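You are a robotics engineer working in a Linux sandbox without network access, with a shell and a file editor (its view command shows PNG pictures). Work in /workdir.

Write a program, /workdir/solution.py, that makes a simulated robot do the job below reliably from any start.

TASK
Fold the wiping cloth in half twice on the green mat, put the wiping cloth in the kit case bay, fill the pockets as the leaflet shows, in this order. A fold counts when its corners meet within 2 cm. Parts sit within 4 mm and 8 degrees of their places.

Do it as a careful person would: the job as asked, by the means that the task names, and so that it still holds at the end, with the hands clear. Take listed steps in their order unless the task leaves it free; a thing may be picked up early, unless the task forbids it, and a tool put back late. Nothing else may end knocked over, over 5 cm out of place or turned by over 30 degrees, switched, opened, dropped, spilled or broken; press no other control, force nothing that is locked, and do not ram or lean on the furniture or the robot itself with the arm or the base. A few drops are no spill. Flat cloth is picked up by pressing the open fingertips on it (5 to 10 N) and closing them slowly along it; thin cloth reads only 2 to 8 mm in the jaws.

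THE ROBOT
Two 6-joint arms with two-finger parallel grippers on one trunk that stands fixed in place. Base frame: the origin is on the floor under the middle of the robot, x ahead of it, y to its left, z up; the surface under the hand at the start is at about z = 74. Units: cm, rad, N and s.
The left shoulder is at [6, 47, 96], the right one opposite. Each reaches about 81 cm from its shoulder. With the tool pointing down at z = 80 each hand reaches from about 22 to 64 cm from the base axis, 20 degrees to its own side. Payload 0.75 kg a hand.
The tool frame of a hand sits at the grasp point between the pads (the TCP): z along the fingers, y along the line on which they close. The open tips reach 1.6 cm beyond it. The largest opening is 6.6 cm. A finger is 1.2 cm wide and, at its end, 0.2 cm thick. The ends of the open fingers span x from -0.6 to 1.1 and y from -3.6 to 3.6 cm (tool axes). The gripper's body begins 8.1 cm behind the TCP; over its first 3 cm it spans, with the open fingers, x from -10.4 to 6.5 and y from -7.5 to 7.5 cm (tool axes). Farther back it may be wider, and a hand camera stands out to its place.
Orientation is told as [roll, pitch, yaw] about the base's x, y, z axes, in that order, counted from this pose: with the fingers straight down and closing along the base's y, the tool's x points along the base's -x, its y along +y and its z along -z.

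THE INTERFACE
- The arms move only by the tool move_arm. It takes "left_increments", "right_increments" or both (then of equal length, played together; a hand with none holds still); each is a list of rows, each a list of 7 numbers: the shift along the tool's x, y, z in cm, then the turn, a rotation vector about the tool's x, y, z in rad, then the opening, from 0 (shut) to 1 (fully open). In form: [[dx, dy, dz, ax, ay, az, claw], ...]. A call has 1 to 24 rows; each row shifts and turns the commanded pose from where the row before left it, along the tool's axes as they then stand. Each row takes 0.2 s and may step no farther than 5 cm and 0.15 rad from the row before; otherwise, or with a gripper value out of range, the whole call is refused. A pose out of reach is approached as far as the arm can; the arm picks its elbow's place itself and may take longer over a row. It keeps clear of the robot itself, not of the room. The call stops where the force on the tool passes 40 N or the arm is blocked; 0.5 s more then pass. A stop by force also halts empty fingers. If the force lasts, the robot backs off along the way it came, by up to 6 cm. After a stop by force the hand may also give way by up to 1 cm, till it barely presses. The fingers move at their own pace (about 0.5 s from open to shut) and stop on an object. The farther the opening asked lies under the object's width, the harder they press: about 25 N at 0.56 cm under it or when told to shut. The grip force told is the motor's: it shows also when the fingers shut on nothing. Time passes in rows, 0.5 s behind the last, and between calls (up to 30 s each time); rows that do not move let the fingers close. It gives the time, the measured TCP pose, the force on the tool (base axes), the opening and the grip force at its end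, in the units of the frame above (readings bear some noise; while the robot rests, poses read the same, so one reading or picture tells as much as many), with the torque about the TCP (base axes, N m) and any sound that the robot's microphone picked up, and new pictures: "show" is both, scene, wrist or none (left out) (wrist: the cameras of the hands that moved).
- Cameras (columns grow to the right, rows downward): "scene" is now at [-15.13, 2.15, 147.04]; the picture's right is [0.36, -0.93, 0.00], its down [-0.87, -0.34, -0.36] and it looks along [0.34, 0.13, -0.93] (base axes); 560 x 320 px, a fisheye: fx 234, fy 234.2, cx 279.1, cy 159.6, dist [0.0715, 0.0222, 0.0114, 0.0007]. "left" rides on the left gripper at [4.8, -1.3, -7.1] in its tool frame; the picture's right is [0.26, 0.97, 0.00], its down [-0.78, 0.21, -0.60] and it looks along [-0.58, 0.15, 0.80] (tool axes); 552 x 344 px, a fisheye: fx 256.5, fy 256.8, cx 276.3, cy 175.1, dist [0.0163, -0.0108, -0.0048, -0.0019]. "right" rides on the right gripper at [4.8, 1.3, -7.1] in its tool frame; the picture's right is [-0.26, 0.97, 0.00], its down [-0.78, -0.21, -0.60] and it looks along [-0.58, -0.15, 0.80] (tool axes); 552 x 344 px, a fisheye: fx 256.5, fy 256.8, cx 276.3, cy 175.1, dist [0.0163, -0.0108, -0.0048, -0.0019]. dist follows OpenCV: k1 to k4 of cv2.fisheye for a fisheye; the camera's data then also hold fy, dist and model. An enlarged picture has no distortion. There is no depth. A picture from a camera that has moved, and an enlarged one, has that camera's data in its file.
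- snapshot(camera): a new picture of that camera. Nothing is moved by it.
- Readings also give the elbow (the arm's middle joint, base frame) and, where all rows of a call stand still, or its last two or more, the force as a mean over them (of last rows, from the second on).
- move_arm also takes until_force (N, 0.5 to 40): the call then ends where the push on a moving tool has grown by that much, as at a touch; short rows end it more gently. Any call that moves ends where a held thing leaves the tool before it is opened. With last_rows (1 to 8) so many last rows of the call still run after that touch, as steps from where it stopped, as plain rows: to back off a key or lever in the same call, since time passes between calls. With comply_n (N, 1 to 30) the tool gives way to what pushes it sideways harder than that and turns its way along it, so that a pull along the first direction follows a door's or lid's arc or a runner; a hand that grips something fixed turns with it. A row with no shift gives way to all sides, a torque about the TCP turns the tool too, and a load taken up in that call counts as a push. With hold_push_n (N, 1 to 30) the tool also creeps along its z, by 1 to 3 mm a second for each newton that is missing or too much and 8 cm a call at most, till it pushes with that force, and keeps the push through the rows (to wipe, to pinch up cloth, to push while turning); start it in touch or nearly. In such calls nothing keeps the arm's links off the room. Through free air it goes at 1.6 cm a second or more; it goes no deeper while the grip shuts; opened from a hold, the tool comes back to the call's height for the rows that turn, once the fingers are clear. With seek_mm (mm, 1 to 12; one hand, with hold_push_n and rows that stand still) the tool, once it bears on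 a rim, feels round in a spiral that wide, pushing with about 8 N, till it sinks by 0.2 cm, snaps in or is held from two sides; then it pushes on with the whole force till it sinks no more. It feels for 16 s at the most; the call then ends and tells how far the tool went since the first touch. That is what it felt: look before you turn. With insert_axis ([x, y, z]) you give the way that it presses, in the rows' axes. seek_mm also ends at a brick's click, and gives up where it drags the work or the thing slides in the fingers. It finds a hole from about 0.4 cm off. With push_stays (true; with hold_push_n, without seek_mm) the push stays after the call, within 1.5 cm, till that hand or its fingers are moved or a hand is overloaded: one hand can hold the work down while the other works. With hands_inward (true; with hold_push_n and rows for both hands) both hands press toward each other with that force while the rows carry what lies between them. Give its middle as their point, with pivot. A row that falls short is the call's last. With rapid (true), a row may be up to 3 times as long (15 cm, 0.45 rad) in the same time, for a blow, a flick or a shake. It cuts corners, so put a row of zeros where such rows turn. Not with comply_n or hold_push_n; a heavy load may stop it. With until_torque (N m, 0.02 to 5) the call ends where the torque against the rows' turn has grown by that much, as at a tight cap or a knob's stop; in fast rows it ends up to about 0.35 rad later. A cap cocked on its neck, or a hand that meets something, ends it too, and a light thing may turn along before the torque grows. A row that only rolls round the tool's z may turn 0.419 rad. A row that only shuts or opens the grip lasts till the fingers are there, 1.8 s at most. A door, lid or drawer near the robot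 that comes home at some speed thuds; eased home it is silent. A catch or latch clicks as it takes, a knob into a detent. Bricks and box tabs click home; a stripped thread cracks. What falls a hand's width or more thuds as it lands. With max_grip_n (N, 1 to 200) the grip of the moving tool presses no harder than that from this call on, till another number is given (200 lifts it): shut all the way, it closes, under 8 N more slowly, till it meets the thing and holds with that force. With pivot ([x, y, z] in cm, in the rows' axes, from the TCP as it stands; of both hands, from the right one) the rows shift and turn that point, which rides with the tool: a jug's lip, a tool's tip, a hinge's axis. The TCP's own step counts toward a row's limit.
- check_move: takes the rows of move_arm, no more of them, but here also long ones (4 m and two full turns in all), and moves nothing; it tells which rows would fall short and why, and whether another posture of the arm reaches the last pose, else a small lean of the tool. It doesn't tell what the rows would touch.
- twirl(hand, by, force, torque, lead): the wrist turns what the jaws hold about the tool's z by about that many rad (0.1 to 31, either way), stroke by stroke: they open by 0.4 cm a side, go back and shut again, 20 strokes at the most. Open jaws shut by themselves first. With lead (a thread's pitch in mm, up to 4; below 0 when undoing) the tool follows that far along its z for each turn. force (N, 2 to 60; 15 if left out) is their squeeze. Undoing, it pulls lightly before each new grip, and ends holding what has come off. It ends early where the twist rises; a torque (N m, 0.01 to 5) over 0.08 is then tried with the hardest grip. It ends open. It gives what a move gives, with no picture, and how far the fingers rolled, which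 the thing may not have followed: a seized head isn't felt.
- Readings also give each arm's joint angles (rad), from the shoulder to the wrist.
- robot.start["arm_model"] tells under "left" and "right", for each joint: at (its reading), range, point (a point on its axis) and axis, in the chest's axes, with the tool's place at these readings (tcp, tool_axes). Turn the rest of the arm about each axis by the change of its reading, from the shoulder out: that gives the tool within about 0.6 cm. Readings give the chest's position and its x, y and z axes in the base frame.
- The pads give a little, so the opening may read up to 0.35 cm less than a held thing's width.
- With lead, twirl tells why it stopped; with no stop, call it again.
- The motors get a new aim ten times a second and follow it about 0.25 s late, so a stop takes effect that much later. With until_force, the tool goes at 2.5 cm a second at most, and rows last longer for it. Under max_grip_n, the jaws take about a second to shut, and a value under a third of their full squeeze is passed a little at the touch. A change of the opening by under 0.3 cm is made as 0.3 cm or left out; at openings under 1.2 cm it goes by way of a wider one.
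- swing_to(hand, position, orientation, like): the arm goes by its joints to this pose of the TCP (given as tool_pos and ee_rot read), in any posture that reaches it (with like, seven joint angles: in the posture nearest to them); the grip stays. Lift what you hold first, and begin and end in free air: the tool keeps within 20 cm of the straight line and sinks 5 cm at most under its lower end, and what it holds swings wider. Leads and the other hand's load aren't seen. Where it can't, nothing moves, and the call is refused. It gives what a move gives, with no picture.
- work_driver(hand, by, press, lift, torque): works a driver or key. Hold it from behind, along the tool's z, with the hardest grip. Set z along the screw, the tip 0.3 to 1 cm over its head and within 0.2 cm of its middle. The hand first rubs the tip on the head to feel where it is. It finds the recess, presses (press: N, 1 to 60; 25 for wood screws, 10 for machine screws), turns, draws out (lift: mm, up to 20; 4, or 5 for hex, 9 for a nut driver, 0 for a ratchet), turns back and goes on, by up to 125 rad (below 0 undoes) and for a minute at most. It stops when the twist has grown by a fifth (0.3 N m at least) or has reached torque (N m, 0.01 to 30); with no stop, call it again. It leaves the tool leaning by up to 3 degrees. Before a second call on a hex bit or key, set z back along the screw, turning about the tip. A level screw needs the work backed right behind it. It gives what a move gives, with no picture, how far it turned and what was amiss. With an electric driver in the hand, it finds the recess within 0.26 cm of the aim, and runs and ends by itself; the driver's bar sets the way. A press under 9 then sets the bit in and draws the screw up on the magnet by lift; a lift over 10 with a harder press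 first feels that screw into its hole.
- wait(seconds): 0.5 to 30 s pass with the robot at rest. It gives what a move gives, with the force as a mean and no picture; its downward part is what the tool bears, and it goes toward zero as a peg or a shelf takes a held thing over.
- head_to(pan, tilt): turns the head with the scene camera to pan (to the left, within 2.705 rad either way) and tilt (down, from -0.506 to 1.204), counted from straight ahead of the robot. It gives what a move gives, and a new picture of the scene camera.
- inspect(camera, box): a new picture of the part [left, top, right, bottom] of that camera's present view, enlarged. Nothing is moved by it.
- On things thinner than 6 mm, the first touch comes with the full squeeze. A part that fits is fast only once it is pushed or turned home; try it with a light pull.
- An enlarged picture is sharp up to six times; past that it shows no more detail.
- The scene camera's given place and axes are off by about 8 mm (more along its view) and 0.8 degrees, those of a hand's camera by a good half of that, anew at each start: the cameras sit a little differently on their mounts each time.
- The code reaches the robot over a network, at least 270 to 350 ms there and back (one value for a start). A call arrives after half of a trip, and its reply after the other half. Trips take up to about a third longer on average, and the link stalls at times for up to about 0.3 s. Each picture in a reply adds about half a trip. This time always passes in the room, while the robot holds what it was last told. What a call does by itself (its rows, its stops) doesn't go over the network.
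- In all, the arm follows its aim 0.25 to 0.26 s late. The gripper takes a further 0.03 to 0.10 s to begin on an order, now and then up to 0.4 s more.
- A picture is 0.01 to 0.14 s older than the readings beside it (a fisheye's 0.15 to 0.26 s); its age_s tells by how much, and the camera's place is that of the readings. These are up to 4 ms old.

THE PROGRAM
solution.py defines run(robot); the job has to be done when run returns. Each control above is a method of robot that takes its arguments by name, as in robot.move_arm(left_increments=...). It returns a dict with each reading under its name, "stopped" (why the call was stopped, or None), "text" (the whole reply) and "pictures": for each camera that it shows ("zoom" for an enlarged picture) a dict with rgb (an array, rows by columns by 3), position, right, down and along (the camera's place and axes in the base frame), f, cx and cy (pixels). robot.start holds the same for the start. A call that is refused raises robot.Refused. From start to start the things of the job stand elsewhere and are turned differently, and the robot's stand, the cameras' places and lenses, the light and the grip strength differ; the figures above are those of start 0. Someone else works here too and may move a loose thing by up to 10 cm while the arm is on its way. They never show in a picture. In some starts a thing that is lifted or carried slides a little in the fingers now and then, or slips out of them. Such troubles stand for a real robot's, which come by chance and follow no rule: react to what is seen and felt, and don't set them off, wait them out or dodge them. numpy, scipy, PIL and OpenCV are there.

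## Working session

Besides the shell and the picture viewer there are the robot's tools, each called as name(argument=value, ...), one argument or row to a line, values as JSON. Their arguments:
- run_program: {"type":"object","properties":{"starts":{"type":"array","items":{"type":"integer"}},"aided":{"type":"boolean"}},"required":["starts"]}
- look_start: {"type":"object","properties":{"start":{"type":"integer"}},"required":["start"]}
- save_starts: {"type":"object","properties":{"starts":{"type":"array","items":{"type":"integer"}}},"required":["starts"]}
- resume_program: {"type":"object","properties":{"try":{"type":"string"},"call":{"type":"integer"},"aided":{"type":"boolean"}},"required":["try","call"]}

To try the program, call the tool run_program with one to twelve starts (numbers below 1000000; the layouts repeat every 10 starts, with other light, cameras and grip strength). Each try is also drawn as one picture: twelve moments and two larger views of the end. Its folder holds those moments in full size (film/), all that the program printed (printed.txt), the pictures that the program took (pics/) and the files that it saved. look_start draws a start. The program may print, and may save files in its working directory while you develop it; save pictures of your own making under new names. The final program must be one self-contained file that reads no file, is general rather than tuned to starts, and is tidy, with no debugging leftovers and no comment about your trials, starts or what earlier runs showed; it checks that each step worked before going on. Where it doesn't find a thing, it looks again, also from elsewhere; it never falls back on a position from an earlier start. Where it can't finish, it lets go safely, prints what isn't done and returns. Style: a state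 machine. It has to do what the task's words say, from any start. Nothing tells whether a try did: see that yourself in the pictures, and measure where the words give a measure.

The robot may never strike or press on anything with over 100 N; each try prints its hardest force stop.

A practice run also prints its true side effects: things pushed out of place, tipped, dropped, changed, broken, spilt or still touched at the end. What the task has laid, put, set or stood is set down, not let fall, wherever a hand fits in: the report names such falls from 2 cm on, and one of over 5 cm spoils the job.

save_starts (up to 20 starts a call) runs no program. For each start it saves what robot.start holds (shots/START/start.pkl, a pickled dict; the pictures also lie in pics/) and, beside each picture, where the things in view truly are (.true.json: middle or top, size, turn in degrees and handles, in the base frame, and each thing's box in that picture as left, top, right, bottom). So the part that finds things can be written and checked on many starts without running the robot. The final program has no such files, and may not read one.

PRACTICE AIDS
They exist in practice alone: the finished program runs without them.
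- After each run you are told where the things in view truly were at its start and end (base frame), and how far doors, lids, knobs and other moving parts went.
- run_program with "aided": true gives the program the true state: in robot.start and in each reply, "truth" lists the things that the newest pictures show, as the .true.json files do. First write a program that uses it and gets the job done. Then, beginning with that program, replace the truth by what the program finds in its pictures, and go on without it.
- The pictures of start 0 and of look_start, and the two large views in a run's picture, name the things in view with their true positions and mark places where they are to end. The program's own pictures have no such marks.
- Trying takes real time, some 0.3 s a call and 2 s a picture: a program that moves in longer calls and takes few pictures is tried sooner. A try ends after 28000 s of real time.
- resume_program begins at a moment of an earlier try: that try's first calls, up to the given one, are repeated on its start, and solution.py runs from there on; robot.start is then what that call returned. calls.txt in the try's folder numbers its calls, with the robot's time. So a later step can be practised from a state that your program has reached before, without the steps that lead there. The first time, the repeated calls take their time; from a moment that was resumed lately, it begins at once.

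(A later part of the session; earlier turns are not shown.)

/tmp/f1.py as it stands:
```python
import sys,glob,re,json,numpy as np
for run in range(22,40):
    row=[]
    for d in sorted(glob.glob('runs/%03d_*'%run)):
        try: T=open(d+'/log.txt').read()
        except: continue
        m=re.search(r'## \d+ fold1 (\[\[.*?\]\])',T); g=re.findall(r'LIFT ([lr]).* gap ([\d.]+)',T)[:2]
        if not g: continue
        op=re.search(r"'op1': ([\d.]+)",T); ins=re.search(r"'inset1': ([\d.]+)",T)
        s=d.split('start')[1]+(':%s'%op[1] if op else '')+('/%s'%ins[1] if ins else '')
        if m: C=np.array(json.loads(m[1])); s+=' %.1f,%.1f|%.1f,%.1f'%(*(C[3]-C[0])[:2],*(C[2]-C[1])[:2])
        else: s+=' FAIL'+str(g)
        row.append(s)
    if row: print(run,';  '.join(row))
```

```bash
cd /workdir && cat src/20_arm.py src/30_mat.py
```

```text
# ---------------------------------------------------------------- arms

class Arm:
    """Kinematics of one arm, and the error between its readings and its true pose."""

    UPPER, FORE, HAND = np.array([6.0, 0.0, 30.0]), 30.0, 19.97
    # Spread of the error: camera shift and turn on its mount, then the six joints' offsets.
    SPREAD = np.array([0.5] * 3 + [0.008] * 3 + [0.02] * 3 + [0.04] * 3)

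    def __init__(self, name, start):
        self.name = name
        self.side = 1 if name == "left" else -1
        self.shoulder = np.array([6.0, 47.0 * self.side, 96.0])
        self.error = np.zeros(12)
        self.rise = 0.0
        self.update(start)
        self.aim = self.read.R
        self.opening = FULL_GAP if self.gap > FULL_GAP - 0.3 else self.gap
        self.whole = View(start["pictures"][name])
        camera = self.whole.told
        self.mount = Pose(self.read.R.T @ (camera.p - self.read.p), self.read.R.T @ camera.R)

    def update(self, reply):
        value = lambda key: np.array(reply[f"{self.name}_{key}"], float)
        self.read = Pose(value("tool_pos"), Rotation.from_euler("xyz", value("ee_rot")).as_matrix() @ TOOL_DOWN)
        self.gap, self.squeeze = float(value("finger_gap")), float(value("grip_force"))
        self.force, self.torque = value("force"), value("torque")
        self.angles = value("joint angles")

    def forward(self, q):
        upper = rz(q[0]) @ ry(q[1])
        fore = upper @ ry(q[2])
        tool = fore @ rz(q[3]) @ ry(q[4]) @ rz(q[5])
        return Pose(self.shoulder + upper @ self.UPPER + fore[:, 2] * self.FORE + tool[:, 2] * self.HAND, tool)

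    def inverse(self, pose):
        wrist = pose.p - pose.R[:, 2] * self.HAND - self.shoulder
        upper, offset = norm(self.UPPER), np.arctan2(self.UPPER[0], self.UPPER[2])
        bend = np.arccos(np.clip((wrist @ wrist - upper ** 2 - self.FORE ** 2) / (2 * upper * self.FORE), -1, 1))
        lean = np.arctan2(norm(wrist[:2]), wrist[2]) - np.arctan2(self.FORE * np.sin(bend),
                                                                  upper + self.FORE * np.cos(bend))
        m = (rz(heading(wrist)) @ ry(lean + bend)).T @ pose.R
        return np.array([heading(wrist), lean - offset, bend + offset, np.arctan2(m[1, 2], m[0, 2]),
                         np.arccos(np.clip(m[2, 2], -1, 1)), np.arctan2(m[2, 1], -m[2, 0])])

    def true_of(self, read):
        pose = self.forward(self.inverse(read) + self.error[6:])
        return Pose(pose.p + UP * self.rise, pose.R)

    def reading_of(self, pose):
        """The reading that the arm gives when it truly is at this pose."""
        read = pose
        for _ in range(3):
            true, model = self.true_of(read), self.forward(self.inverse(read))
            read = Pose(pose.p - true.p + model.p, pose.R @ true.R.T @ model.R)
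        return read

    @property
    def pose(self):
        return self.true_of(self.read)

    def tool_in(self, view):
        """The true pose of the tool when its camera took this view."""
        R = view.told.R @ self.mount.R.T
        return self.true_of(Pose(view.told.p - R @ self.mount.p, R))

    def camera_at(self, tool):
        return Pose(tool.p + tool.R @ (self.mount.p + self.error[:3]), tool.R @ turn(self.error[3:6]) @ self.mount.R)

    def bearing(self, point):
        return heading(point - self.shoulder)

    @property
    def tip(self):
        pose = self.pose
        return pose.p + pose.R[:, 2] * TIP

    def reaches(self, pose):
        return norm(pose.p - pose.R[:, 2] * self.HAND - self.shoulder) < 59.3 and self.inverse(pose)[1] < 1.17

    def lean_for(self, tips, R, direction, least=0.0):
        """The least lean toward this direction with which the fingertips reach all these points."""
        for lean in np.arange(least, 1.2, 0.02):
            if all(self.reaches(tipped(tip, tilt(direction, lean) @ R)) for tip in tips):
                return lean
        raise Trouble(f"the {self.name} hand cannot reach {np.round(tips[0])}")

    def reaching(self, tip, R):
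        """The pose with the fingertips at this point, leaned outward from R as far as the reach needs."""
        out, closing = toward(self.bearing(tip)), unit(at(R[:, 1], 0))
        direction = unit(out - 0.5 * closing * (out @ closing))
        return tipped(tip, tilt(direction, self.lean_for([tip], R, direction)) @ R)

    def upright(self, point, yaw, least=0.0):
        """The pose at this point with the tool turned by yaw and pointing down as nearly as it can."""
        point, R = np.asarray(point, float), rz(yaw) @ TOOL_DOWN
        out = toward(self.bearing(point))
        return Pose(point, tilt(out, self.lean_for([point - UP * TIP], R, out, least)) @ R)


class Rig:
    """The robot: moves in the work frame and corrected pictures."""

    def __init__(self, robot):
        self.robot = robot
        self.left, self.right = self.arms = [Arm(name, robot.start) for name in ("left", "right")]
        self.scene_error = np.zeros(6)
        self.scene = View(robot.start["pictures"]["scene"])
        self.stopped = None

    def call(self, name, **arguments):
        reply = getattr(self.robot, name)(**arguments)
        if "left_tool_pos" in reply:
            for arm in self.arms:
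                arm.update(reply)
        return reply

    def play(self, rows, **options):
        """Runs rows that are given in the base frame as (shift, turn, opening). True if all of them ran."""
        count = max(len(each) for each in rows.values())
        for first in range(0, count, 24):
            increments, aims = {}, {}
            for arm, each in rows.items():
                each = each + [(STILL, STILL, each[-1][2])] * (count - len(each))
                R, out = arm.aim, []
                for shift, spin, opening in each[first:first + 24]:
                    out.append([float(v) for v in (*(R.T @ shift), *(R.T @ spin), opening / FULL_GAP)])
                    R = turn(spin) @ R
                increments[arm.name + "_increments"], aims[arm] = out, (R, opening)
            reply = self.call("move_arm", **increments, **options)
            short = "out of reach" in reply["text"]
            self.stopped = reply["stopped"] or ("out of reach" if short else None)
            for arm, (R, opening) in aims.items():
                arm.aim, arm.opening = arm.read.R if self.stopped else R, opening
            if self.stopped:
                return False
        return True

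    def move(self, paths, step=4.0, still=0, opening=None, **options):
        """Takes each arm through its poses, in step, starting from where it is measured to be."""
        rows = {arm: [] for arm in paths}
        last = {arm: arm.read for arm in paths}
        gaps = {arm: arm.opening if opening is None else opening for arm in paths}
        for index in range(max(len(path) for path in paths.values())):
            legs = {}
            for arm, path in paths.items():
                goal = arm.reading_of(path[min(index, len(path) - 1)])
                legs[arm], last[arm] = (goal.p - last[arm].p, turn_of(goal.R @ last[arm].R.T)), goal
            count = int(max(max(norm(shift) / step, norm(spin) / 0.14) for shift, spin in legs.values())) + 1
            for arm, (shift, spin) in legs.items():
                rows[arm] += [(shift / count, spin / count, gaps[arm])] * count
        for arm in paths:
            rows[arm] += [(STILL, STILL, gaps[arm])] * still
        return self.play(rows, **options)

    def settle(self, goals, tolerance=0.15, tries=3):
        """Corrects the arms until they rest at their goals."""
        for _ in range(tries):
            off = {arm: [goal] for arm, goal in goals.items()
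                   if norm(goal.p - arm.pose.p) > tolerance
                   or norm(turn_of(goal.R @ arm.pose.R.T)) > tolerance / 15}
            if not off or not self.move(off, still=2):
                break

    def follow(self, plans, **options):
        """Plays each arm's (pose, opening) steps as they stand, from wherever it is."""
        rows = {}
        for arm, plan in plans.items():
            reads = [arm.reading_of(pose) for pose, _ in plan]
            rows[arm] = [(b.p - a.p, turn_of(b.R @ a.R.T), opening)
                         for a, b, (_, opening) in zip(reads, reads[1:], plan[1:])]
        return self.play(rows, **options)

    def grip(self, arms, openings, **options):
        """Steps the fingers through these openings while the arms stand still."""
        return self.play({arm: [(STILL, STILL, gap) for gap in openings] for arm in arms}, **options)

    def corrected(self, view, arm=None):
        if arm:
            return view.placed(arm.camera_at(arm.tool_in(view)))
        p, R = view.told
        return view.placed(Pose(p + R @ self.scene_error[:3], R @ turn(self.scene_error[3:])))

    def snapshot(self, arm=None):
        name = arm.name if arm else "scene"
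        return self.corrected(View(self.call("snapshot", camera=name)["pictures"][name]), arm)

    def aim_head(self, pan, tilt):
        self.scene = View(self.call("head_to", pan=pan, tilt=tilt)["pictures"]["scene"])

    def zoom(self, points, arm=None):
        """An enlarged picture of these points, from the scene camera or from an arm's."""
        whole = arm.whole.placed(arm.camera_at(arm.pose)) if arm else self.corrected(self.scene)
        pixels = whole.project(points)
        size = np.array(whole.rgb.shape[1::-1]) - 1
        low = np.clip(pixels.min(0), 0, size - 40)
        high = np.clip(pixels.max(0), low + 40, size)
        reply = self.call("inspect", camera=arm.name if arm else "scene", box=[int(v) for v in (*low, *high)])
        return self.corrected(View(reply["pictures"]["zoom"]), arm)


# ---------------------------------------------------------------- colours and edges

def shares(view):
    """Red, green and blue as shares of each pixel's brightness."""
    return np.moveaxis(view.rgb / (view.rgb.sum(-1, keepdims=True) + 30), -1, 0)


def greenness(view):
    red, green, _ = shares(view)
    return 3 * (green - red)


def yellow_mask(view):
    red, green, blue = shares(view)
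    return (green - blue > 0.17) & (red - green > -0.02) & (red - green < 0.16)


def blue_mask(view):
    red, green, blue = shares(view)
    return (blue - green > 0.08) & (blue - red > 0.15)


def largest(mask):
    labels, count = ndimage.label(mask)
    return labels == 1 + np.argmax(np.bincount(labels.ravel())[1:]) if count else mask


def pixels_of(mask):
    return np.argwhere(mask)[:, ::-1].astype(float)


def polygon_edges(corners, count):
    """Points along the sides of a level, anticlockwise polygon, with the sides' directions."""
    corners = np.asarray(corners, float)
    sides = np.roll(corners, -1, 0) - corners
    steps = (np.arange(count) + 0.5) / count
    points = corners[:, None] + sides[:, None] * steps[None, :, None]
    return points.reshape(-1, 3), np.repeat(unit(sides), count, 0)


def rectangle(centre, yaw, length, width):
    signs = np.array([[-1, -1, 0], [1, -1, 0], [1, 1, 0], [-1, 1, 0]]) / 2
    return centre + (signs * [length, width, 0]) @ rz(yaw).T


def level_grid(centre, yaw, length, width, step):
    """A level grid of points round the centre."""
    along, across = np.meshgrid(np.arange(-length / 2, length / 2, step), np.arange(-width / 2, width / 2, step),
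                                indexing="ij")
    return centre + along[..., None] * toward(yaw) + across[..., None] * toward(yaw + np.pi / 2)


def trace_edges(view, image, hidden, points, tangents, reach, least):
    """Looks across a model outline for the steepest inward rise of the image.

    Returns the edge pixels, their inward normals and which of them were found."""
    pixels = view.project(points)
    normals = unit(view.project(points + 0.05 * tangents) - pixels)[:, ::-1] * [1, -1]
    inward = view.project(points + 0.05 * np.cross(UP, tangents)) - pixels
    normals *= np.sign((inward * normals).sum(1))[:, None]
    offsets = np.arange(-reach - 2, reach + 2.1, 0.5)
    grid = pixels[:, None] + normals[:, None] * offsets[None, :, None]
    slope = 2 * ndimage.gaussian_filter1d(sample(image, grid), 2, axis=1, order=1)
    slope[ndimage.maximum_filter1d(sample(hidden.astype(np.float32), grid, 1.0), 11, axis=1) > 0] = 0
    best = np.clip(slope.argmax(1), 1, len(offsets) - 2)
    before, peak, after = (slope[np.arange(len(points)), best + k] for k in (-1, 0, 1))
    ahead = unit(points - view.pose.p) @ view.pose.R[:, 2] > 0.3
    found = ahead & (peak > least) & (before > 0) & (after > 0) & (peak >= np.maximum(before, after))
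    offset = offsets[best] + 0.25 * (before - after) / np.minimum(before - 2 * peak + after, -1e-9)
    return pixels + normals * offset[:, None], normals, found


# ---------------------------------------------------------------- the mat, and calibration on it

def mat_outline(mat):
    return polygon_edges(rectangle(at(mat, TABLE), mat[2], MAT_SIDE, MAT_SIDE), 50)


def mat_layers(view):
    """The image in which the mat's edge rises, and the mask of what may cover that edge."""
    return greenness(view), (view.rgb.max(-1) < 55) | yellow_mask(view) | blue_mask(view)


def find_mat(view):
    """The mat's middle and turn, roughly, or None."""
    green = ((greenness(view) > 0.3) & ~blue_mask(view)).astype(np.float32)
    covered = np.maximum(green, yellow_mask(view))
    best, mat = 0.8, None
    for yaw in np.radians(np.arange(-44, 45, 2)):
        points = level_grid(np.array([46.0, 0.0, TABLE]), yaw, 90, 100, 0.5)
        score = cv2.blur(sample(covered, view.project(points)), (int(2 * MAT_SIDE),) * 2)
        if score.max() > best:
            best, mat = score.max(), np.r_[points.reshape(-1, 3)[score.argmax(), :2], yaw]
    return mat


def fit_to_mat(views, place, spread, reaches):
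    """Fits unknowns so that the mat's outline falls on its edges in all the views.

    place(unknowns) gives the mat and the views' poses. Returns the unknowns and the share of edges that agree."""
    layers = [mat_layers(view) for view in views]
    unknowns = np.zeros(len(spread))
    for reach in reaches:
        mat, poses = place(unknowns)
        traces = [trace_edges(view.placed(pose), *layer, *mat_outline(mat), reach, 0.05)
                  for view, pose, layer in zip(views, poses, layers)]

        def misses(scaled):
            mat, poses = place(scaled * spread)
            points = mat_outline(mat)[0]
            return np.concatenate([((view.placed(pose).project(points[found]) - edges[found]) * normals[found]).sum(1)
                                   for view, pose, (edges, normals, found) in zip(views, poses, traces)])

        scale = max(0.7, reach / 6)
        soften = lambda miss: np.sign(miss) * scale * np.sqrt(np.log1p((miss / scale) ** 2))
        unknowns = spread * least_squares(lambda scaled: np.r_[soften(misses(scaled)), 2 * scaled],
                                          unknowns / spread, max_nfev=12).x
    miss = misses(unknowns / spread)
    return unknowns, (abs(miss) < 1.5).sum() / (len(views) * len(mat_outline(mat)[0]))


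def calibrate_arms(rig, mat, views):
    """Finds the arms' errors and the mat's true place from (arm, view) pairs of the mat."""
    def place(unknowns):
        for k, arm in enumerate(rig.arms):
            arm.error, arm.rise = unknowns[4 + 12 * k:16 + 12 * k], unknowns[3]
        return mat + unknowns[:3], [arm.camera_at(arm.tool_in(view)) for arm, view in views]

    spread = np.r_[2.0, 2.0, 0.03, 0.25, Arm.SPREAD, Arm.SPREAD]
    unknowns, agreement = fit_to_mat([view for _, view in views], place, spread, (30, 16, 8, 4, 3))
    return place(unknowns)[0], agreement


def calibrate_scene(rig, mat, view):
    """Finds the scene camera's error from one view of the mat."""
    def place(unknowns):
        rig.scene_error = unknowns
        return mat, [rig.corrected(view).pose]

    unknowns, agreement = fit_to_mat([view], place, np.array([1.5] * 3 + [0.03] * 3), (24, 10, 4, 3))
    place(unknowns)
    return agreement
```

```bash
cd /workdir && cat src/40_cloth.py
```

```text
# ---------------------------------------------------------------- seeing the cloth

class Cloth:
    """The cloth's outline as the scene camera, or an arm's, shows it."""

    STEP = 0.15

    def __init__(self, rig, centre, span=50.0, height=0.2, width=None, yaw=0.0, arm=None):
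        self.view = rig.zoom(rectangle(at(centre, TABLE), yaw, span, width or span), arm)
        grid = level_grid(at(centre, TABLE + height), yaw, span, width or span, self.STEP)
        mask = sample(yellow_mask(self.view).astype(np.float32), self.view.project(grid)) > 0.5
        labels, _ = ndimage.label(ndimage.binary_opening(mask, iterations=2))
        areas = np.bincount(labels.ravel()) * self.STEP ** 2
        self.points = grid[(labels > 0) & (areas[labels] >= min(25, areas[1:].max(initial=0)))] * [1, 1, 0]
        self.area = len(self.points) * self.STEP ** 2
        if self.area < 3:
            raise Trouble("the cloth is not in view")
        middle, sides, angle = cv2.minAreaRect(self.points[:, :2].astype(np.float32))
        self.centre = at(middle, 0)
        self.length, self.width = max(sides), min(sides)
        self.yaw = np.radians(angle) + (np.pi / 2 if sides[1] > sides[0] else 0)

    def axis(self, direction):
        """The direction along the cloth's sides that is nearest to this one."""
        return toward(heading(direction) + wrap(self.yaw - heading(direction), np.pi / 2))

    def corner(self, direction):
        return self.points[np.argmax(self.points @ direction)]

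    def edge(self, point, direction):
        """Where the line through this point leaves the cloth in this direction."""
        offsets = self.points - point
        return point + direction * (offsets[abs(offsets @ left_of(direction)) < 0.6] @ direction).max()


# ---------------------------------------------------------------- handling cloth

def park(rig, arms=None):
    rig.move({arm: [arm.upright([34, 33 * arm.side, 98], -0.9 * arm.side)] for arm in arms or rig.arms})


def withdraw(rig, arms):
    """Takes the hands up and outward, then out of the scene camera's way."""
    rig.move({arm: [arm.reaching(at(arm.tip + [1, 4 * arm.side, 0], 90), arm.pose.R)] for arm in arms})
    park(rig, arms)


def press_on(rig, goals, opening, force, plumb=False, **options):
    """Lowers the fingertips onto the cloth and presses them on it."""
    for height, step in ((6, 3.0), (2.2, 2.0), (1.2, 0.5), (0.4, 0.4)):
        rig.move({arm: [raised(goal, height)] for arm, goal in goals.items()}, step, still=1, opening=opening)
    push = dict(hold_push_n=force, **(downward(goals) if plumb else {}))
    rig.grip(goals, [opening] * 8, **push, **options)
    return push


def closing_gaps(opening, last=0.0):
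    return [*np.linspace(opening, 1.3, int((opening - 1.3) / 0.45) + 1), last, last, last]


def pinch(rig, plans, force, plumb=False):
    """Presses the open fingers on the cloth and closes them along it, by each arm's (pose, opening) steps."""
    opening = next(iter(plans.values()))[0][1]
    push = press_on(rig, {arm: plan[0][0] for arm, plan in plans.items()}, opening, force, plumb)
    for _ in range(4):
        if rig.follow(plans, **push):
            break
        plans = {arm: plan[min(sum(gap > arm.gap for _, gap in plan[1:]), len(plan) - 3):]
                 for arm, plan in plans.items()}


def edge_pinch_plan(edge, inward, R, opening, thickness, most, margin=0.9, last=0.0):
    """Steps in which one finger stays on the cloth while the other sweeps its edge in along the mat."""
    pinned = at(edge, TABLE) + inward * (opening - margin)
    plan = []
    for gap in closing_gaps(opening, last):
        angle = min(np.arcsin(min(thickness / max(gap, 1.3), 1)), most)
        height = (max(gap, 0.5) / 2 + 0.2) * np.sin(angle) + 0.5 * abs(R[2, 0])
        plan.append((tipped(pinned - inward * gap / 2 * np.cos(angle) + UP * height, tilt(inward, angle) @ R), gap))
    return plan


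def across(arm, tips, closing, least=0.0, facing=1):
    """The tool's turn with a level closing line, leaned inward about that line as far as the reach needs."""
    inward = left_of(closing) * -np.sign(left_of(closing)[1]) * arm.side
    R = rz(heading(inward * facing)) @ TOOL_DOWN
    return tilt(inward, arm.lean_for([tip + UP * height for tip in tips for height in (0, 5)], R, inward, least)) @ R


def let_go(rig, shifts, openings):
    """Opens the fingers step by step, each hand shifting by half of its opening along its direction."""
    rig.play({arm: [(direction * step / 2, STILL, opening) for step, opening in zip(np.diff([0, *openings]), openings)]
              for arm, direction in shifts.items()})


def slide(rig, holds, centre, goal, angle, thickness, stretch=0.04):
    """Slides the cloth under a shut fingertip of each hand, turning it about its centre."""
    steps = np.linspace(0, 1, int(max(abs(angle) * 12, norm((goal - centre)[:2])) / 1.2) + 3)
    plans = {}
    for arm, hold in holds.items():
        tips = [at(centre + (goal - centre) * t + rz(angle * t) @ (hold - centre) * (1 + stretch * min(1, 4 * t)),
                   TABLE + thickness) for t in steps]
        out = toward(arm.bearing(tips[-1]))
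        turns = [rz(arm.bearing(tips[-1]) + angle * (t - 1) * OPT['spin'] - 0.8) @ TOOL_DOWN for t in steps]
        lean = arm.lean_for(tips, turns[-1], out)
        plans[arm] = [(tipped(tip, tilt(out, max(lean * t, arm.lean_for([tip], R, out))) @ R), 0.0) for t, tip, R in zip(steps, tips, turns)]
        plans[arm] += plans[arm][-1:]
    press_on(rig, {arm: plan[0][0] for arm, plan in plans.items()}, 0.0, 4)
    rig.follow(plans, hold_push_n=4)
    rig.move({arm: [raised(arm.pose, 10)] for arm in holds}, step=2)
    withdraw(rig, holds)


def downward(arms):
    """The option that makes the hands press straight down, however they lean."""
    return dict(insert_axis=[float(v) for v in unit(sum(arm.aim.T @ -UP for arm in arms))])


def frame_of(cloth):
    """The middle of the cloth's corners, the direction of its sides that run ahead, and their length."""
    ahead = cloth.axis(AHEAD)
    corners = np.array([cloth.corner(ahead * a + left_of(ahead) * b) for a, b in ((1, 1), (1, -1), (-1, -1), (-1, 1))])
    sides = corners[:2] - corners[:1:-1]
    if cloth.width > 0.8 * cloth.length:
        return corners.mean(0), unit(unit(corners[:2] - corners[2:]).sum(0)), norm(corners - corners.mean(0)).mean() * np.sqrt(2)
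    return corners.mean(0), unit(sides.sum(0)), norm(sides).mean()


def laying_path(drop, low, drag=3):
    """Stations (way back, height, share of the final lean) that lay down a cloth hanging by this much."""
    return [(0, drop + 0.9, 0), (2 + drag, drop - 2.4, 0.2), (drop / 2 + drag, drop / 2, 0.7),
            (drop + drag - 2, low + 1.5, 1), (drop + drag, low, 1)]


def pinch_plan(spot, R, opening=4.4):
    return [(tipped(at(spot, TABLE + 0.15 + 0.5 * abs(R[2, 0])), R), gap) for gap in closing_gaps(opening)]


def fold_by_hanging(rig, cloth, goal):
    """Lifts the cloth by the middle of its sides, so that its halves hang together, and lays it down so."""
    centre, ahead, length = frame_of(cloth)
    offsets = {arm: left_of(ahead) * arm.side * (length / 2 - 1.9) for arm in rig.arms}
    turns = {arm: tilt(-ahead, OPT['bias']) @ across(arm, [at(centre + offsets[arm] + ahead, TABLE)], ahead) for arm in rig.arms}
    pinch(rig, {arm: pinch_plan(centre + offsets[arm], turns[arm], OPT['op1']) for arm in rig.arms}, OPT['f1'], True)

    def go(*stations, **options):
        rig.move({arm: [arm.reaching(at(point + rz(-heading(ahead) * turned) @ offsets[arm] * 0.99, TABLE + height),
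                                     tilt(AHEAD, lean * 0.4) @ rz(-heading(ahead) * turned) @ turns[arm])
                        for point, height, turned, lean in stations] for arm in rig.arms}, **options)

    go((centre, 7, 0, 0), step=1.5, still=1)
    state(rig, 'LIFT'); look(rig, 'lift1', centre, 40)
    if min(arm.gap for arm in rig.arms) < 0.1:
        return False
    drop = length / 2 - 1.7
    begin = goal + AHEAD * 11.25
    end = begin - AHEAD * (drop + 3)
    go((centre, drop + 4, 0, 0), step=2)
    go(*[(centre + (begin - centre) * t, drop + 4, t, 0) for t in (0.25, 0.5, 0.75, 1)], step=2, still=3); look(rig, 'hang1', begin + AHEAD * 6, 40)
    go(*[(begin - AHEAD * back, height, 1, lean) for back, height, lean in laying_path(drop, 1.1)], step=1.2, still=1)
    let_go(rig, {arm: -AHEAD for arm in rig.arms}, (1.5, 2.6, 2.6))
    go((end - AHEAD * 3.2, 2.6, 1, 1), (end - AHEAD * 4.2, 10, 1, 1), step=1.2)
    withdraw(rig, rig.arms)
    return True


def flat_hand(tip, inward, roll, gap, most=1.05):
    """The pose that lies as flat as the table lets it, with the lower fingertip (or the shut tips) at this point."""
    body = np.array([[x, y, -8.1 - TIP] for x in (-10.4, 6.5) for y in (-7.5, 7.5)])
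    for lean in np.arange(most, 0, -0.02):
        R = tilt(inward, lean) @ rz(heading(-left_of(inward)) + roll) @ TOOL_DOWN
        middle = tip + R[:, 1] * np.sign(R[2, 1]) * gap / 2
        if (middle + body @ R.T)[:, 2].min() > TABLE + 0.9:
            return tipped(middle, R)


def hold_down(rig, spot, along):
    """Presses a fingertip of the left hand on the cloth and keeps it pressed."""
    pin = tipped(at(spot, TABLE + 0.5), across(rig.left, [at(spot + along * way, TABLE) for way in (0, 3)], along, 0.7))
    rig.move({rig.left: [Pose(pin.p + LEFT * 6 + UP * 9, pin.R)]}, opening=0)
    press_on(rig, {rig.left: pin}, 0.0, 4, True, push_stays=True)


def push_pin(rig, shift):
    count = int(norm(shift) / 0.4) + 1
    rig.play({rig.left: [(shift / count, STILL, 0.0)] * count + [(STILL, STILL, 0.0)]},
             hold_push_n=4, push_stays=True, **downward([rig.left]))


def lift_pin(rig):
    held = rig.left.pose
    rig.move({rig.left: [raised(held, 6), Pose(held.p + UP * 11 + LEFT * 6, held.R)]}, step=1.5)


def find_mouth(rig, edge, along):
    """Where the right hand's camera sees farthest in under the arched edge, over a finger's width, and how far."""
    step = 0.1
    centre = at(edge + left_of(along) * 2, TABLE)
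    view = rig.zoom(rectangle(centre, heading(along), 7, 7), rig.right)
    grid = level_grid(centre, heading(along), 6, 6, step)
    clear = sample(ndimage.gaussian_filter(view.rgb[..., 1] - view.rgb[..., 0], 2), view.project(grid)) > 0
    depths = np.cumprod(clear, 1).sum(1) * step - 1
    depths = ndimage.uniform_filter1d(ndimage.minimum_filter1d(depths, 11), 5)
    best = np.argmax(depths)
    return edge + along * (best * step - 3), depths[best]


def grip_corner(rig, corner, along, inward, opening=4.4):
    """Arches both layers of the open edge, slips a finger of the right hand under them and runs it to the corner."""
    left, right = rig.arms
    pose = lambda point, height=0.2, gap=opening: flat_hand(at(point, TABLE + height), inward, 0.0, gap)
    hold_down(rig, corner + along * 2 + inward * OPT['inset'], along)
    mouth = corner + along * 7.5
    rig.move({right: [tipped(at(mouth - inward * 10, 90), tilt(inward, 0.75) @ TOOL_DOWN), pose(mouth - inward * 3 + along * 4.8, 8)]}, opening=opening)
    rig.move({right: [pose(mouth - inward * 1.8 + along * 4.8, 2.2)]}, 2.0, still=1)
    for k, way in enumerate(OPT['push']):
        push_pin(rig, along * way)
        mouth, depth = find_mouth(rig, corner + along * ((left.tip - corner) @ along + 3.3), along)
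        C = tell(rig, 'mouth%d' % k); note('MOUTH', np.round([(left.tip - corner) @ along - 2, (mouth - left.tip) @ along, depth], 1))
    for height, step in ((1.3, 1.2), (0.8, 0.5), (0.3, 0.4)):
        rig.move({right: [raised(pose(mouth - inward * 1.8), height)]}, step, still=1)
    down = dict(hold_push_n=3, **downward([right]))
    rig.grip([right], [opening] * 5, **down)
    look(rig, 'arch', mouth, 20); rig.snapshot(right); note('aimed', (right.tip - mouth) @ along)
    inside = mouth + inward * OPT['under']
    rig.follow({right: [(pose(point), opening) for point in [*np.linspace(mouth - inward * 1.8, inside, 10), inside]]}, **down)
    look(rig, 'under', mouth, 20)
    rig.play({right: [(UP * 0.6, STILL, opening)] * 3, left: [(-along * 0.3, STILL, 0.0)] * 3})
    lift_pin(rig)
    hold_down(rig, mouth + along * 5 + inward * 3, along)
    goal = corner + along * OPT['flap'] + inward * OPT['under']
    rig.move({right: [pose(goal + along, 1.2)]}, step=0.6, still=1)
    rig.move({right: [pose(goal, 1.2)]}, step=0.4, still=2)
    rig.follow({right: [(pose(goal, 1.2 + 0.6 * (1 - gap / opening), gap), gap) for gap in closing_gaps(opening)]})
    held = (right.tip - corner) @ along, (right.tip - corner) @ inward
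    C = look(rig, 'shut', goal, 20); rig.snapshot(right)
    note('FLAP shut', *((C[[1, 2]] - right.tip) @ right.pose.R), right.gap, 'reckoned', np.round(held, 2))
    lift_pin(rig)
    park(rig, [left])
    rig.move({right: [Pose(right.pose.p + UP * 4 + along + inward * 0.7, right.pose.R)]}, step=1, still=2)
    C = look(rig, 'check', goal, 16); rig.snapshot(right)
    note('FLAP check', *((C[[1, 2]] - right.tip) @ right.pose.R), right.gap)
    rig.move({right: [Pose(right.pose.p - UP * 2.5 - along - inward * 0.7, right.pose.R)]}, step=1, still=1)
    return held[0] - 1.35, held[1] - 1.1


def fold_by_turning(rig, cloth, farthest):
    """Turns the strip's near half over like a page. Its open side is on the right."""
    left, right = rig.arms
    ahead = cloth.axis(AHEAD)
    aside = left_of(ahead)
    corner = cloth.corner(-ahead - aside)
    width, length = (cloth.corner(aside - ahead) - corner) @ aside, (cloth.corner(ahead - aside) - corner) @ ahead
    flap, depth = grip_corner(rig, corner, ahead, aside)
    seen = Cloth(rig, cloth.centre, 40); C = tell(rig, 'held')
    edge = seen.edge(seen.corner(aside - ahead) - aside * OPT['spine'] + ahead * 2, -ahead)
    R = across(left, [at(edge, TABLE)], ahead, 0.3)
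    pinch(rig, {left: edge_pinch_plan(edge, ahead, R, 4.8, 0.15, 0.1)}, 7, True)
    rig.move({left: [raised(left.pose, 5)], right: [raised(right.pose, 4)]}, step=1.5, still=1)
    state(rig, 'LIFT'); C = look(rig, 'lift2', corner + aside * 8, 26); note('FLAP lift', *((C[[1, 2]] - right.tip) @ right.pose.R))
    if min(arm.gap for arm in rig.arms) < 0.1:
        return False
    ends = {left: (OPT['hem'], width - OPT['spine']), right: (flap, depth)}
    target, radius = corner + ahead * (farthest - corner[0]), length / 2 - 3

    def go(*stations, **options):
        paths = {arm: [] for arm in rig.arms}
        for back, height, roll in stations:
            tips = {arm: at(target - ahead * (along + back) + aside * inset, TABLE + height) for arm, (along, inset) in ends.items()}
            paths[left].append(left.reaching(at(tips[left], TABLE + max(height, 1.8)), R))
            paths[right].append(flat_hand(tips[right], aside, -roll, 0.0, 1.15))
        rig.move(paths, **options)

    go((length - 2 * max(flap, 3) - 6.5, 10, 0.8), (radius + 3, radius - 0.6, 1.3), step=1.5, still=2)
    pass
    ends[left] = (OPT['hem'], ends[right][1] + (left.tip - right.tip) @ aside - OPT['slack'])
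    seen = Cloth(rig, target + ahead * 3 + aside * 6, 14, width=22, yaw=heading(ahead)); C = tell(rig, 'aim')
    found = seen.corner(ahead - aside) - ahead * 0.4
    note('target', found - C[[0, 3]].mean(0), 'moved', (found - target)[:2])
    target = found
    go((radius - 1, radius - 1, 1.7), (radius - 4, radius - 3, 2.1), (4, 6.2, 2.7), step=1.5, still=2)
    seen = Cloth(rig, target, 8, yaw=heading(ahead), arm=right); C = tell(rig, 'late')
    target = seen.corner(ahead - aside) - ahead * 0.4; note('late', target - C[[0, 3]].mean(0))
    go((1.2, 3.9, 2.95), step=1.0, still=1)
    go((0.3, 2.6, 2.98), step=0.7, still=1)
    go((0, 1.8, 2.98), step=0.5, still=1)
    middle = target - ahead * 8 + aside * 8
    C = look(rig, 'laid2', middle, 28); rig.snapshot(right); note('tip', right.tip - target, np.round(ends[right], 2), 'FLAP', *((C[[1, 2]] - right.tip) @ right.pose.R))
    let_go(rig, {left: STILL}, (1.5, 2.8, 2.8))
    rig.move({left: [Pose(left.pose.p + ahead * 0.7 + UP * 4, left.pose.R), Pose(left.pose.p + ahead * 1.5 + aside * 3 + UP * 10, left.pose.R)]}, step=1.2)
    low = right.tip
    rig.follow({right: [(flat_hand(low, aside, -2.98, gap, 1.15), gap) for gap in (0.0, 1.5, 2.2, 3.0, 3.0)]})
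    held = right.pose
    rig.move({right: [Pose(held.p - aside * 4.5 + UP * 1.0, held.R), Pose(held.p - aside * 7 + UP * 9, held.R @ rz(-0.4))]}, step=1.0)
    rig.move({right: [right.upright([42, -25, 96], -1.5)]})
    withdraw(rig, rig.arms)
    return True


def twist(rig, centre, goal, angle):
    """Turns and shifts the folded cloth under the open fingertips of the nearer hand."""
    arm = rig.left if centre[1] + goal[1] > 0 else rig.right
    steps = np.linspace(0, 1, int(max(abs(angle) / 0.1, norm((goal - centre)[:2]))) + 3)
    plan = []
    for t in [*steps, 1]:
        tip = at(centre + (goal - centre) * t, TABLE + 0.7)
        R = rz(arm.bearing(goal) + angle * (t - 0.5)) @ TOOL_DOWN
        out = unit(at(R[:, 0], 0)) * np.sign(R[:, 0] @ (tip - arm.shoulder))
        plan.append((tipped(tip, tilt(out, arm.lean_for([tip], R, out)) @ R), FULL_GAP))
    rig.move({arm: [raised(plan[0][0], 14)]}, opening=FULL_GAP)
    press_on(rig, {arm: plan[0][0]}, FULL_GAP, 5)
    rig.follow({arm: plan}, hold_push_n=5)
    rig.move({arm: [raised(arm.pose, 10)]}, step=2)
    withdraw(rig, [arm])


def shovel(rig, edge, out):
    """Slips a finger of the right hand under the cloth's edge, while the left hand holds the cloth down, and shuts."""
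    arm = rig.right
    spot = at(edge - out * OPT['pin'], TABLE + 0.7)
    pin = tipped(spot, across(rig.left, [spot], left_of(out), 0.68))

    def pose(depth, height, gap=FULL_GAP, aside=0.0):
        lean = 0.8 + (OPT['ramp'] - 0.8) * gap / FULL_GAP
        lower = out * np.cos(lean) - UP * np.sin(lean)
        return tipped(at(edge - out * depth + left_of(out) * aside, TABLE + height) - lower * (gap / 2 + 0.2),
                      tilt(-out, lean) @ rz(heading(left_of(out))) @ TOOL_DOWN)

    rig.move({rig.left: [raised(pin, 12)]}, opening=0)
    push = press_on(rig, {rig.left: pin}, 0.0, 5, True)
    rig.grip([rig.left], [0.0] * 2, **push, push_stays=True)
    rig.move({arm: [arm.reaching(at(edge + out * 10, 90), tilt(-out, 0.65) @ rz(heading(left_of(out))) @ TOOL_DOWN), pose(-2, 8)]}, opening=FULL_GAP)
    for height, step in ((2.2, 2.0), (1.2, 0.5), (0.3, 0.4)):
        rig.move({arm: [pose(-1.5, height)]}, step, still=1)
    down = dict(hold_push_n=OPT['down'], insert_axis=[float(v) for v in arm.aim.T @ -UP])
    rig.grip([arm], [FULL_GAP] * 6, **down)
    low = lambda: rz(-heading(-out)) @ (arm.tip + arm.pose.R[:, 1] * -np.sign(arm.pose.R[2, 1]) * (arm.gap / 2 + 0.2) - edge)
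    note('down', low(), arm.force); look(rig, 'down3', edge, 20)
    depths = np.linspace(-1.5, OPT['under'], 13)
    rig.follow({arm: [(pose(depth, 0, aside=OPT['saw'] * np.sin(k * np.pi / 3)), FULL_GAP) for k, depth in enumerate(depths)] + [(pose(depths[-1], 0), FULL_GAP)]}, **down)
    note('under', low()); look(rig, 'under3', edge, 20); rig.snapshot(arm)
    depth = low()[0]
    rig.follow({arm: [(pose(depth, 0.1 * (FULL_GAP - gap), gap), gap) for gap in closing_gaps(FULL_GAP)]})
    note('shut', low(), arm.gap); look(rig, 'shut3', edge, 20)
    rig.move({rig.left: [raised(rig.left.pose, 5), Pose(rig.left.pose.p + UP * 8 - out * 6, rig.left.pose.R)]}, step=2)


def draw_into_bay(rig, cloth, bay, entry, half):
    """Takes the folded cloth by its spine and draws it over the case's rim, so that it never hangs."""
    arm = rig.right
    out = cloth.axis(entry)
    edge = cloth.edge(cloth.centre, out)
    R = rz(heading(left_of(out))) @ TOOL_DOWN
    shovel(rig, edge, out)
    withdraw(rig, [rig.left])
    hold = at(arm.tip, 0)
    depth = 2.0
    line = at(bay, 0)
    rim, end = line - entry * half, line + entry * (min(half - 0.6, 9.3) - depth)
    angle = wrap(heading(entry) - heading(out))

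    def pose(point, height, turned=1, lead=0.7):
        return arm.reaching(at(point, TABLE + height), rz(angle * turned) @ tilt(out, -lead) @ R)

    rig.move({arm: [pose(hold + out * 1.0, 4, 0, 0.78)]}, step=1, still=1)
    state(rig, 'LIFT', [arm]); look(rig, 'lift3', hold - out * 4, 30)
    lead = 0.35
    high = 9.0
    rig.move({arm: [pose(rim - entry * 13, 6.5), pose(rim - entry * 5, high)]}, step=1.2, still=1)
    rig.settle({arm: pose(rim - entry * 5, high)}, 0.5); look(rig, 'rim3', rim - entry * 8, 36)
    rig.move({arm: [pose(rim + entry * 3, high), pose(rim + entry * 8, high - 2)]}, step=1.2, still=1); look(rig, 'half3', rim, 36)
    rig.move({arm: [pose(end - entry * 3, 4.3, 1, lead), pose(end, 3.0, 1, lead)]}, step=1.2, still=1); look(rig, 'in3', bay, 36)
    rig.move({arm: [pose(end, 1.7, 1, lead)]}, step=1, still=1)
    let_go(rig, {arm: STILL}, (1.8, 2.8, 2.8))
    rig.move({arm: [pose(end + entry * 1.8, 6, 1, lead), pose(end + entry * 1.8, 14, 1, lead)]}, step=1.2)
    rig.move({arm: [arm.upright([25, -55, 102], 0)]})
```

```bash
cd /workdir && cat dev/base.py dev/f1.py dev/spy.py dev/build.sh dev/load.py dev/pic.py dev/k.py dev/dry.py
```

```text
OPT={}
def survey(rig):
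    rig.move({a:[a.upright([30,45*a.side,106],0)] for a in rig.arms})
    rig.aim_head(0,0.8)
    sc=rig.zoom(rectangle(np.array([46,4,74.]),0,56,62)); mat=find_mat(sc); V=[]
    for dx,dy,z,yaw,lean in ((-14,16,100,0,0),(-16,16,89,0,0),(-6,16,92,.7,.55),(0,17,92,2.6,0),(0,26,97,2.0,0),(-14,17,89,1.5,0)):
        rig.move({a:[a.upright(at(mat,z)+[dx,dy*a.side,0],-yaw*a.side,lean)] for a in rig.arms},still=3)
        V+=[(a,rig.snapshot(a)) for a in rig.arms]
    mat,ag=calibrate_arms(rig,mat,V); ag2=calibrate_scene(rig,mat,sc)
    note('mat',mat*[1,1,57.3],ag,ag2,'rise',rig.left.rise,'dq',*[np.degrees(a.error[6:]) for a in rig.arms])
    pickle.dump((mat,rig.scene_error,[(a.error,a.rise) for a in rig.arms]),open('cal.pkl','wb'))
    return mat
def spread(C):
    D=norm(C[:,None]-C[None]); E=norm((C[:,None]-C[None])[...,:2])
    return 'pairs %s diag %s xy %.1f'%(np.array([D[0,3],D[1,2],D[0,1],D[2,3]]).round(1),np.array([D[0,2],D[1,3]]).round(1),E.max())
def tell(rig,tag):
    t=TRUTH['wiping cloth']; C=np.array(t['own_corners'])
    note('##',len(rig.robot.log),tag,t['own_corners'],t['lies_open'],t['top_z'],spread(C)); return C
def look(rig,tag,c,w=40):
    rig.zoom(rectangle(at(c,75),0,w,w)); return tell(rig,tag)
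def rel(C,yaw=0): return ((C-at(C.mean(0),74))@rz(yaw)).round(1).tolist()
def true_bay():
    B=np.array(TRUTH['kit case bay']['top']); k=(B-TRUTH['kit case']['centre'])*[1,1,0]; ax=unit(left_of(k))
    to=min([ax,-ax,unit(k),-unit(k)],key=lambda x:abs(wrap(heading(x)+1.571))); return B,to,12.2 if abs(to@ax)>.5 else 9.7
def first(rig,mat,Y):
    park(rig); c=Cloth(rig,mat,54); tell(rig,'start'); note('seen',c.centre,c.length,c.width,c.area)
    goal=np.array([42.,(Y+c.centre[1])/2,0])
    if not fold_by_hanging(rig,c,goal): return
    c=Cloth(rig,goal,44); C=tell(rig,'fold1'); note('MISS1',(C[3]-C[0])[:2].round(1),(C[2]-C[1])[:2].round(1))
    y=c.axis(LEFT); x=-left_of(y); goal=np.array([43.2,Y,0])
    slide(rig,{a:c.centre+y*a.side*OPT['arm']+x*a.side*OPT['leadin'] for a in rig.arms},c.centre,goal,-heading(y)-OPT['over'],.3)
    c=Cloth(rig,goal,44); C=tell(rig,'turned'); note('MISS1',(C[3]-C[0])[:2].round(1),(C[2]-C[1])[:2].round(1),'len',norm(C[0]-C[1]).round(1),norm(C[2]-C[3]).round(1),heading(c.axis(AHEAD)).round(2))
    return c
def second(rig,c,mat):
    p=at([46,c.centre[1]],0)
    if not fold_by_turning(rig,c,53-.4*(c.centre[1]-5)): return
    c=Cloth(rig,p,32,.4); C=tell(rig,'fold2'); note('MISS2',rel(C),spread(C),'off',(C[[1,2]].mean(0)-C[[0,3]].mean(0)).round(1)); return c if c.length<21 else None
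def third(rig,c):
    B,to,half=true_bay(); goal=at(B-to*(half+26.3),0)
    goal+=left_of(to)*(np.clip(goal[0],35,47)-goal[0])
    twist(rig,c.centre,goal,wrap(heading(to)-heading(c.axis(-AHEAD))))
    c=Cloth(rig,goal,32,.4); C=tell(rig,'twisted'); note('MISST',rel(C,heading(to)),spread(C),wrap(heading(to)-heading(c.axis(to))).round(2),(c.centre-goal).round(1))
    B,to,half=true_bay()
    draw_into_bay(rig,c,B,to,half); C=look(rig,'bay',B,36); note('MISS3',rel(C,heading(to)),spread(C),TRUTH['wiping cloth']['lies_open'],'case',(true_bay()[0]-B).round(1))
def main(robot):
    rig=Rig(robot); mat=survey(rig); v=NO//10%100%12; Y=[12,5,5,6,6,5,6,10,5,5][NO%10]
    F=dict(push=[[1.3,.6],[1.3,.6,.6],[1.3,.6,.6,.6]][v%3],inset=[3.5,4.5][v//3%2],flap=[3.7,4.2][v//6],hem=[3.2,2.4][v%2])
    T=dict(pin=5,saw=0,ramp=1.05,down=3)
    OPT.update(F,**T,under=3.3,spin=1,arm=12,leadin=2,spine=1.8,f1=7,op1=4.4,over=.1,bias=.01,slack=.2); note('VAR',F)
    c=first(rig,mat,Y); c=c and second(rig,c,mat)
    OPT['under']=2.8; c=c and third(rig,c)


import os, pickle, time, traceback
np.set_printoptions(precision=2, suppress=True, linewidth=220)
_out = []
def note(*a):
    if not _out: _out.append(open('log.txt', 'w', buffering=1))
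    print(*a, file=_out[0])
TRUTH = {}
NO = int(os.getcwd().split('start')[-1].split('_')[0]) if 'start' in os.getcwd() else 0
class Spy:
    def __init__(s, robot):
        s._r = robot; s.start = robot.start; s.Refused = robot.Refused; s.log = []; s._upd(robot.start); s.t0 = time.time()
        pickle.dump(robot.start, open('start.pkl', 'wb'))
    def _upd(s, r):
        for t in r.get('truth') or []: TRUTH[t['name']] = t
    def __getattr__(s, name):
        def f(**kw):
            t = time.time(); r = getattr(s._r, name)(**kw); s._upd(r)
            s.log.append(dict(n=len(s.log) + 1, name=name, kw=kw, wall=time.time() - t, r={k: v for k, v in r.items() if k != 'pictures'},
                              pics={c: {a: b for a, b in p.items() if a != 'rgb'} for c, p in (r.get('pictures') or {}).items()}))
            if r.get('stopped') or 'out of reach' in r['text']:
                note('   !!', len(s.log), name, r.get('stopped'), [l for l in r['text'].split('\n') if 'out of reach' in l])
            return r
        return f
    def save(s): pickle.dump(s.log, open('log.pkl', 'wb'))
def state(rig, tag, arms=None):
    for a in arms or rig.arms:
        P = a.pose
        note(len(rig.robot.log), tag, a.name[0], P.p, 'tilt', np.degrees(P.R[:2, 2]).round(1), 'F', a.force, 'Tx %.2f' % (P.R.T @ a.torque)[0], 'gap', a.gap, a.squeeze)
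def run(robot):
    spy = Spy(robot)
    try: main(spy)
    except Exception: note(traceback.format_exc()); print(traceback.format_exc()[-600:])
    finally: spy.save(); note('wall', time.time() - spy.t0)
#!/bin/bash
cd /workdir; cat src/[1-8]*.py dev/spy.py "$@" > solution.py; python3 -m py_compile solution.py && echo built
import pickle,json,glob,os,sys,cv2,numpy as np
G={}; exec(''.join(open(f).read() for f in sorted(glob.glob('/workdir/src/[1-8]*.py'))),G); globals().update(G)
np.set_printoptions(precision=2,suppress=True,linewidth=220)
class Run:
    def __init__(s,name):
        s.d='/workdir/runs/'+name+'/'; s.start=pickle.load(open(s.d+'start.pkl','rb')); s.log=pickle.load(open(s.d+'log.pkl','rb'))
        s.rig=Rig(s); s.mat,s.rig.scene_error,E=pickle.load(open(s.d+'cal.pkl','rb'))
        for a,(e,r) in zip(s.rig.arms,E): a.error,a.rise=e,r
        files=sorted(f for f in glob.glob(s.d+'pics/*.png') if not os.path.basename(f).startswith('000')); s.pics=[]
        for e in s.log:
            for c,p in e['pics'].items():
                if files: s.pics.append((e,c,p,files.pop(0)))
    def view(s,k):
        e,c,p,f=s.pics[k]; cam=e['kw'].get('camera',c); arm={a.name:a for a in s.rig.arms}.get(cam)
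        return s.rig.corrected(View(dict(p,rgb=cv2.imread(f)[:,:,::-1])),arm)
    def truth(s,k): return {t['name']:t for t in s.pics[k][0]['r'].get('truth') or []}
    def zooms(s): return [k for k,p in enumerate(s.pics) if p[1]=='zoom']
"pic.py out cols size RUNGLOB tag...: montage of the zooms logged under these tags"
import sys,glob,re
exec(open('/workdir/dev/load.py').read()); sys.path.insert(0,'/workdir/dev'); from mont import mont
F=[]
for g in sys.argv[4].split(','):
  for d in sorted(glob.glob('/workdir/runs/'+g)):
    r=Run(os.path.basename(d)); T={m[1]:int(m[0]) for m in re.findall(r'## (\d+) (\w+)',open(d+'/log.txt').read())}
    for t in sys.argv[5:]:
        t,_,o=t.partition('@'); ks=[k for k,p in enumerate(r.pics) if p[0]['n']==T.get(t)]
        if ks: F.append(r.pics[ks[0]+int(o or 0)][3])
mont(F,sys.argv[1],int(sys.argv[2]),int(sys.argv[3]))
exec(open('/workdir/dev/dry.py').read())
import json,glob,traceback
def fake(centre,l,w,yaw=0):
    c=Cloth0.__new__(Cloth0); c.points=level_grid(at(centre,0),yaw,l,w,.2).reshape(-1,3); c.centre=at(centre,0); c.length,c.width,c.yaw,c.area=l,w,yaw,l*w; return c
Cloth0=Cloth; O=dict(OPT)
for no in range(10):
    T={t['name']:t for t in (lambda j:j if isinstance(j,list) else j['things'])(json.load(open(glob.glob('/workdir/shots/%d/pics/*scene*.true.json'%no)[0])))}
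    if 'kit case bay' not in T: print('no bay',no); continue
    rig,bad=dry(no,None); G['TRUTH'].update(T); G['Rig']=lambda r:rig; G['note']=lambda *a:None; rig.zoom=rig.snapshot=lambda *a:None
    mat=np.array(T['green mat']['top']); G['survey']=lambda r:mat; C=np.array(T['wiping cloth']['own_corners'])
    for G["NO"] in [no+10*v for v in map(int,sys.argv[1:])]:
        n=[0]; rig.robot.log.clear(); G['OPT'].update(O)
        def cl(rig,c,*a,**kw):
            n[0]+=1; k=n[0]
            if k==1: return fake(C.mean(0),32.3,32.3,heading(C[2]-C[1]))
            if k==2: return fake(c,16,32.3)
            if k==3: cl.c=c; return fake(c,32.3,16)
            if k==4: return fake(cl.c,32,16)
            if k<7: return fake(at([53-.4*(cl.c[1]-5)-8,cl.c[1]],0),16,16)
            return fake(c,16,16,heading(G['true_bay']()[1]))
        G['Cloth']=cl; G['find_mouth']=lambda r,e,a:(e,2.); G['tell']=lambda r,t:np.array([[53-.4*(cl.c[1]-5),cl.c[1]-8,74],*[rig.right.tip+rig.right.pose.R@[2.2,0,-2.8]]*2,[53-.4*(cl.c[1]-5),cl.c[1]-8,74]]) if hasattr(cl,'c') else C
        try: G['main'](None)
        except Exception: print(no,G['NO']," ".join(traceback.format_exc().split()[-40:])[-190:])
        seen=set()
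        for b in bad:
            if (b[0],b[1]//4) not in seen: print(G['NO'],b); seen.add((b[0],b[1]//4))
        bad.clear()
"kinematic dry run of solution.py with a fake robot and a fake cloth"
import pickle,sys,os,numpy as np
os.makedirs('/tmp/dry',exist_ok=True); os.chdir('/tmp/dry')
G={}; exec(open('/workdir/solution.py').read(),G); globals().update(G)
LIM=np.array([[-3.05,3.05],[-1.8,1.22],[.04,3.1],[-3.05,3.05],[-1.83,2.19],[-3.05,3.05]])
def margin(a,g):
    q=a.inverse(g); return min((q-LIM[:,0]).min(),(LIM[:,1]-q).min(),(q[4]-.2),(60.3-norm(g.p-g.R[:,2]*a.HAND-a.shoulder))/10)
def dry(no,hook):
    st=pickle.load(open('/workdir/shots/%d/start.pkl'%(no%10),'rb'))
    class F: start=st; log=[]
    rig=Rig(F()); bad=[]
    def play(rows,**o):
        for a,rs in rows.items():
            p,R=a.read
            for s,w,g in rs:
                p,R=p+s,turn(w)@R; m=margin(a,Pose(p,R))
                if m<.02: bad.append((a.name,len(F.log),p.round(0).tolist(),a.inverse(Pose(p,R)).round(1).tolist()))
            a.read=Pose(p,R); a.aim=R; a.opening=g; a.gap=max(g,.2)
        F.log.append(1); return True
    rig.play=play; return rig,bad
```

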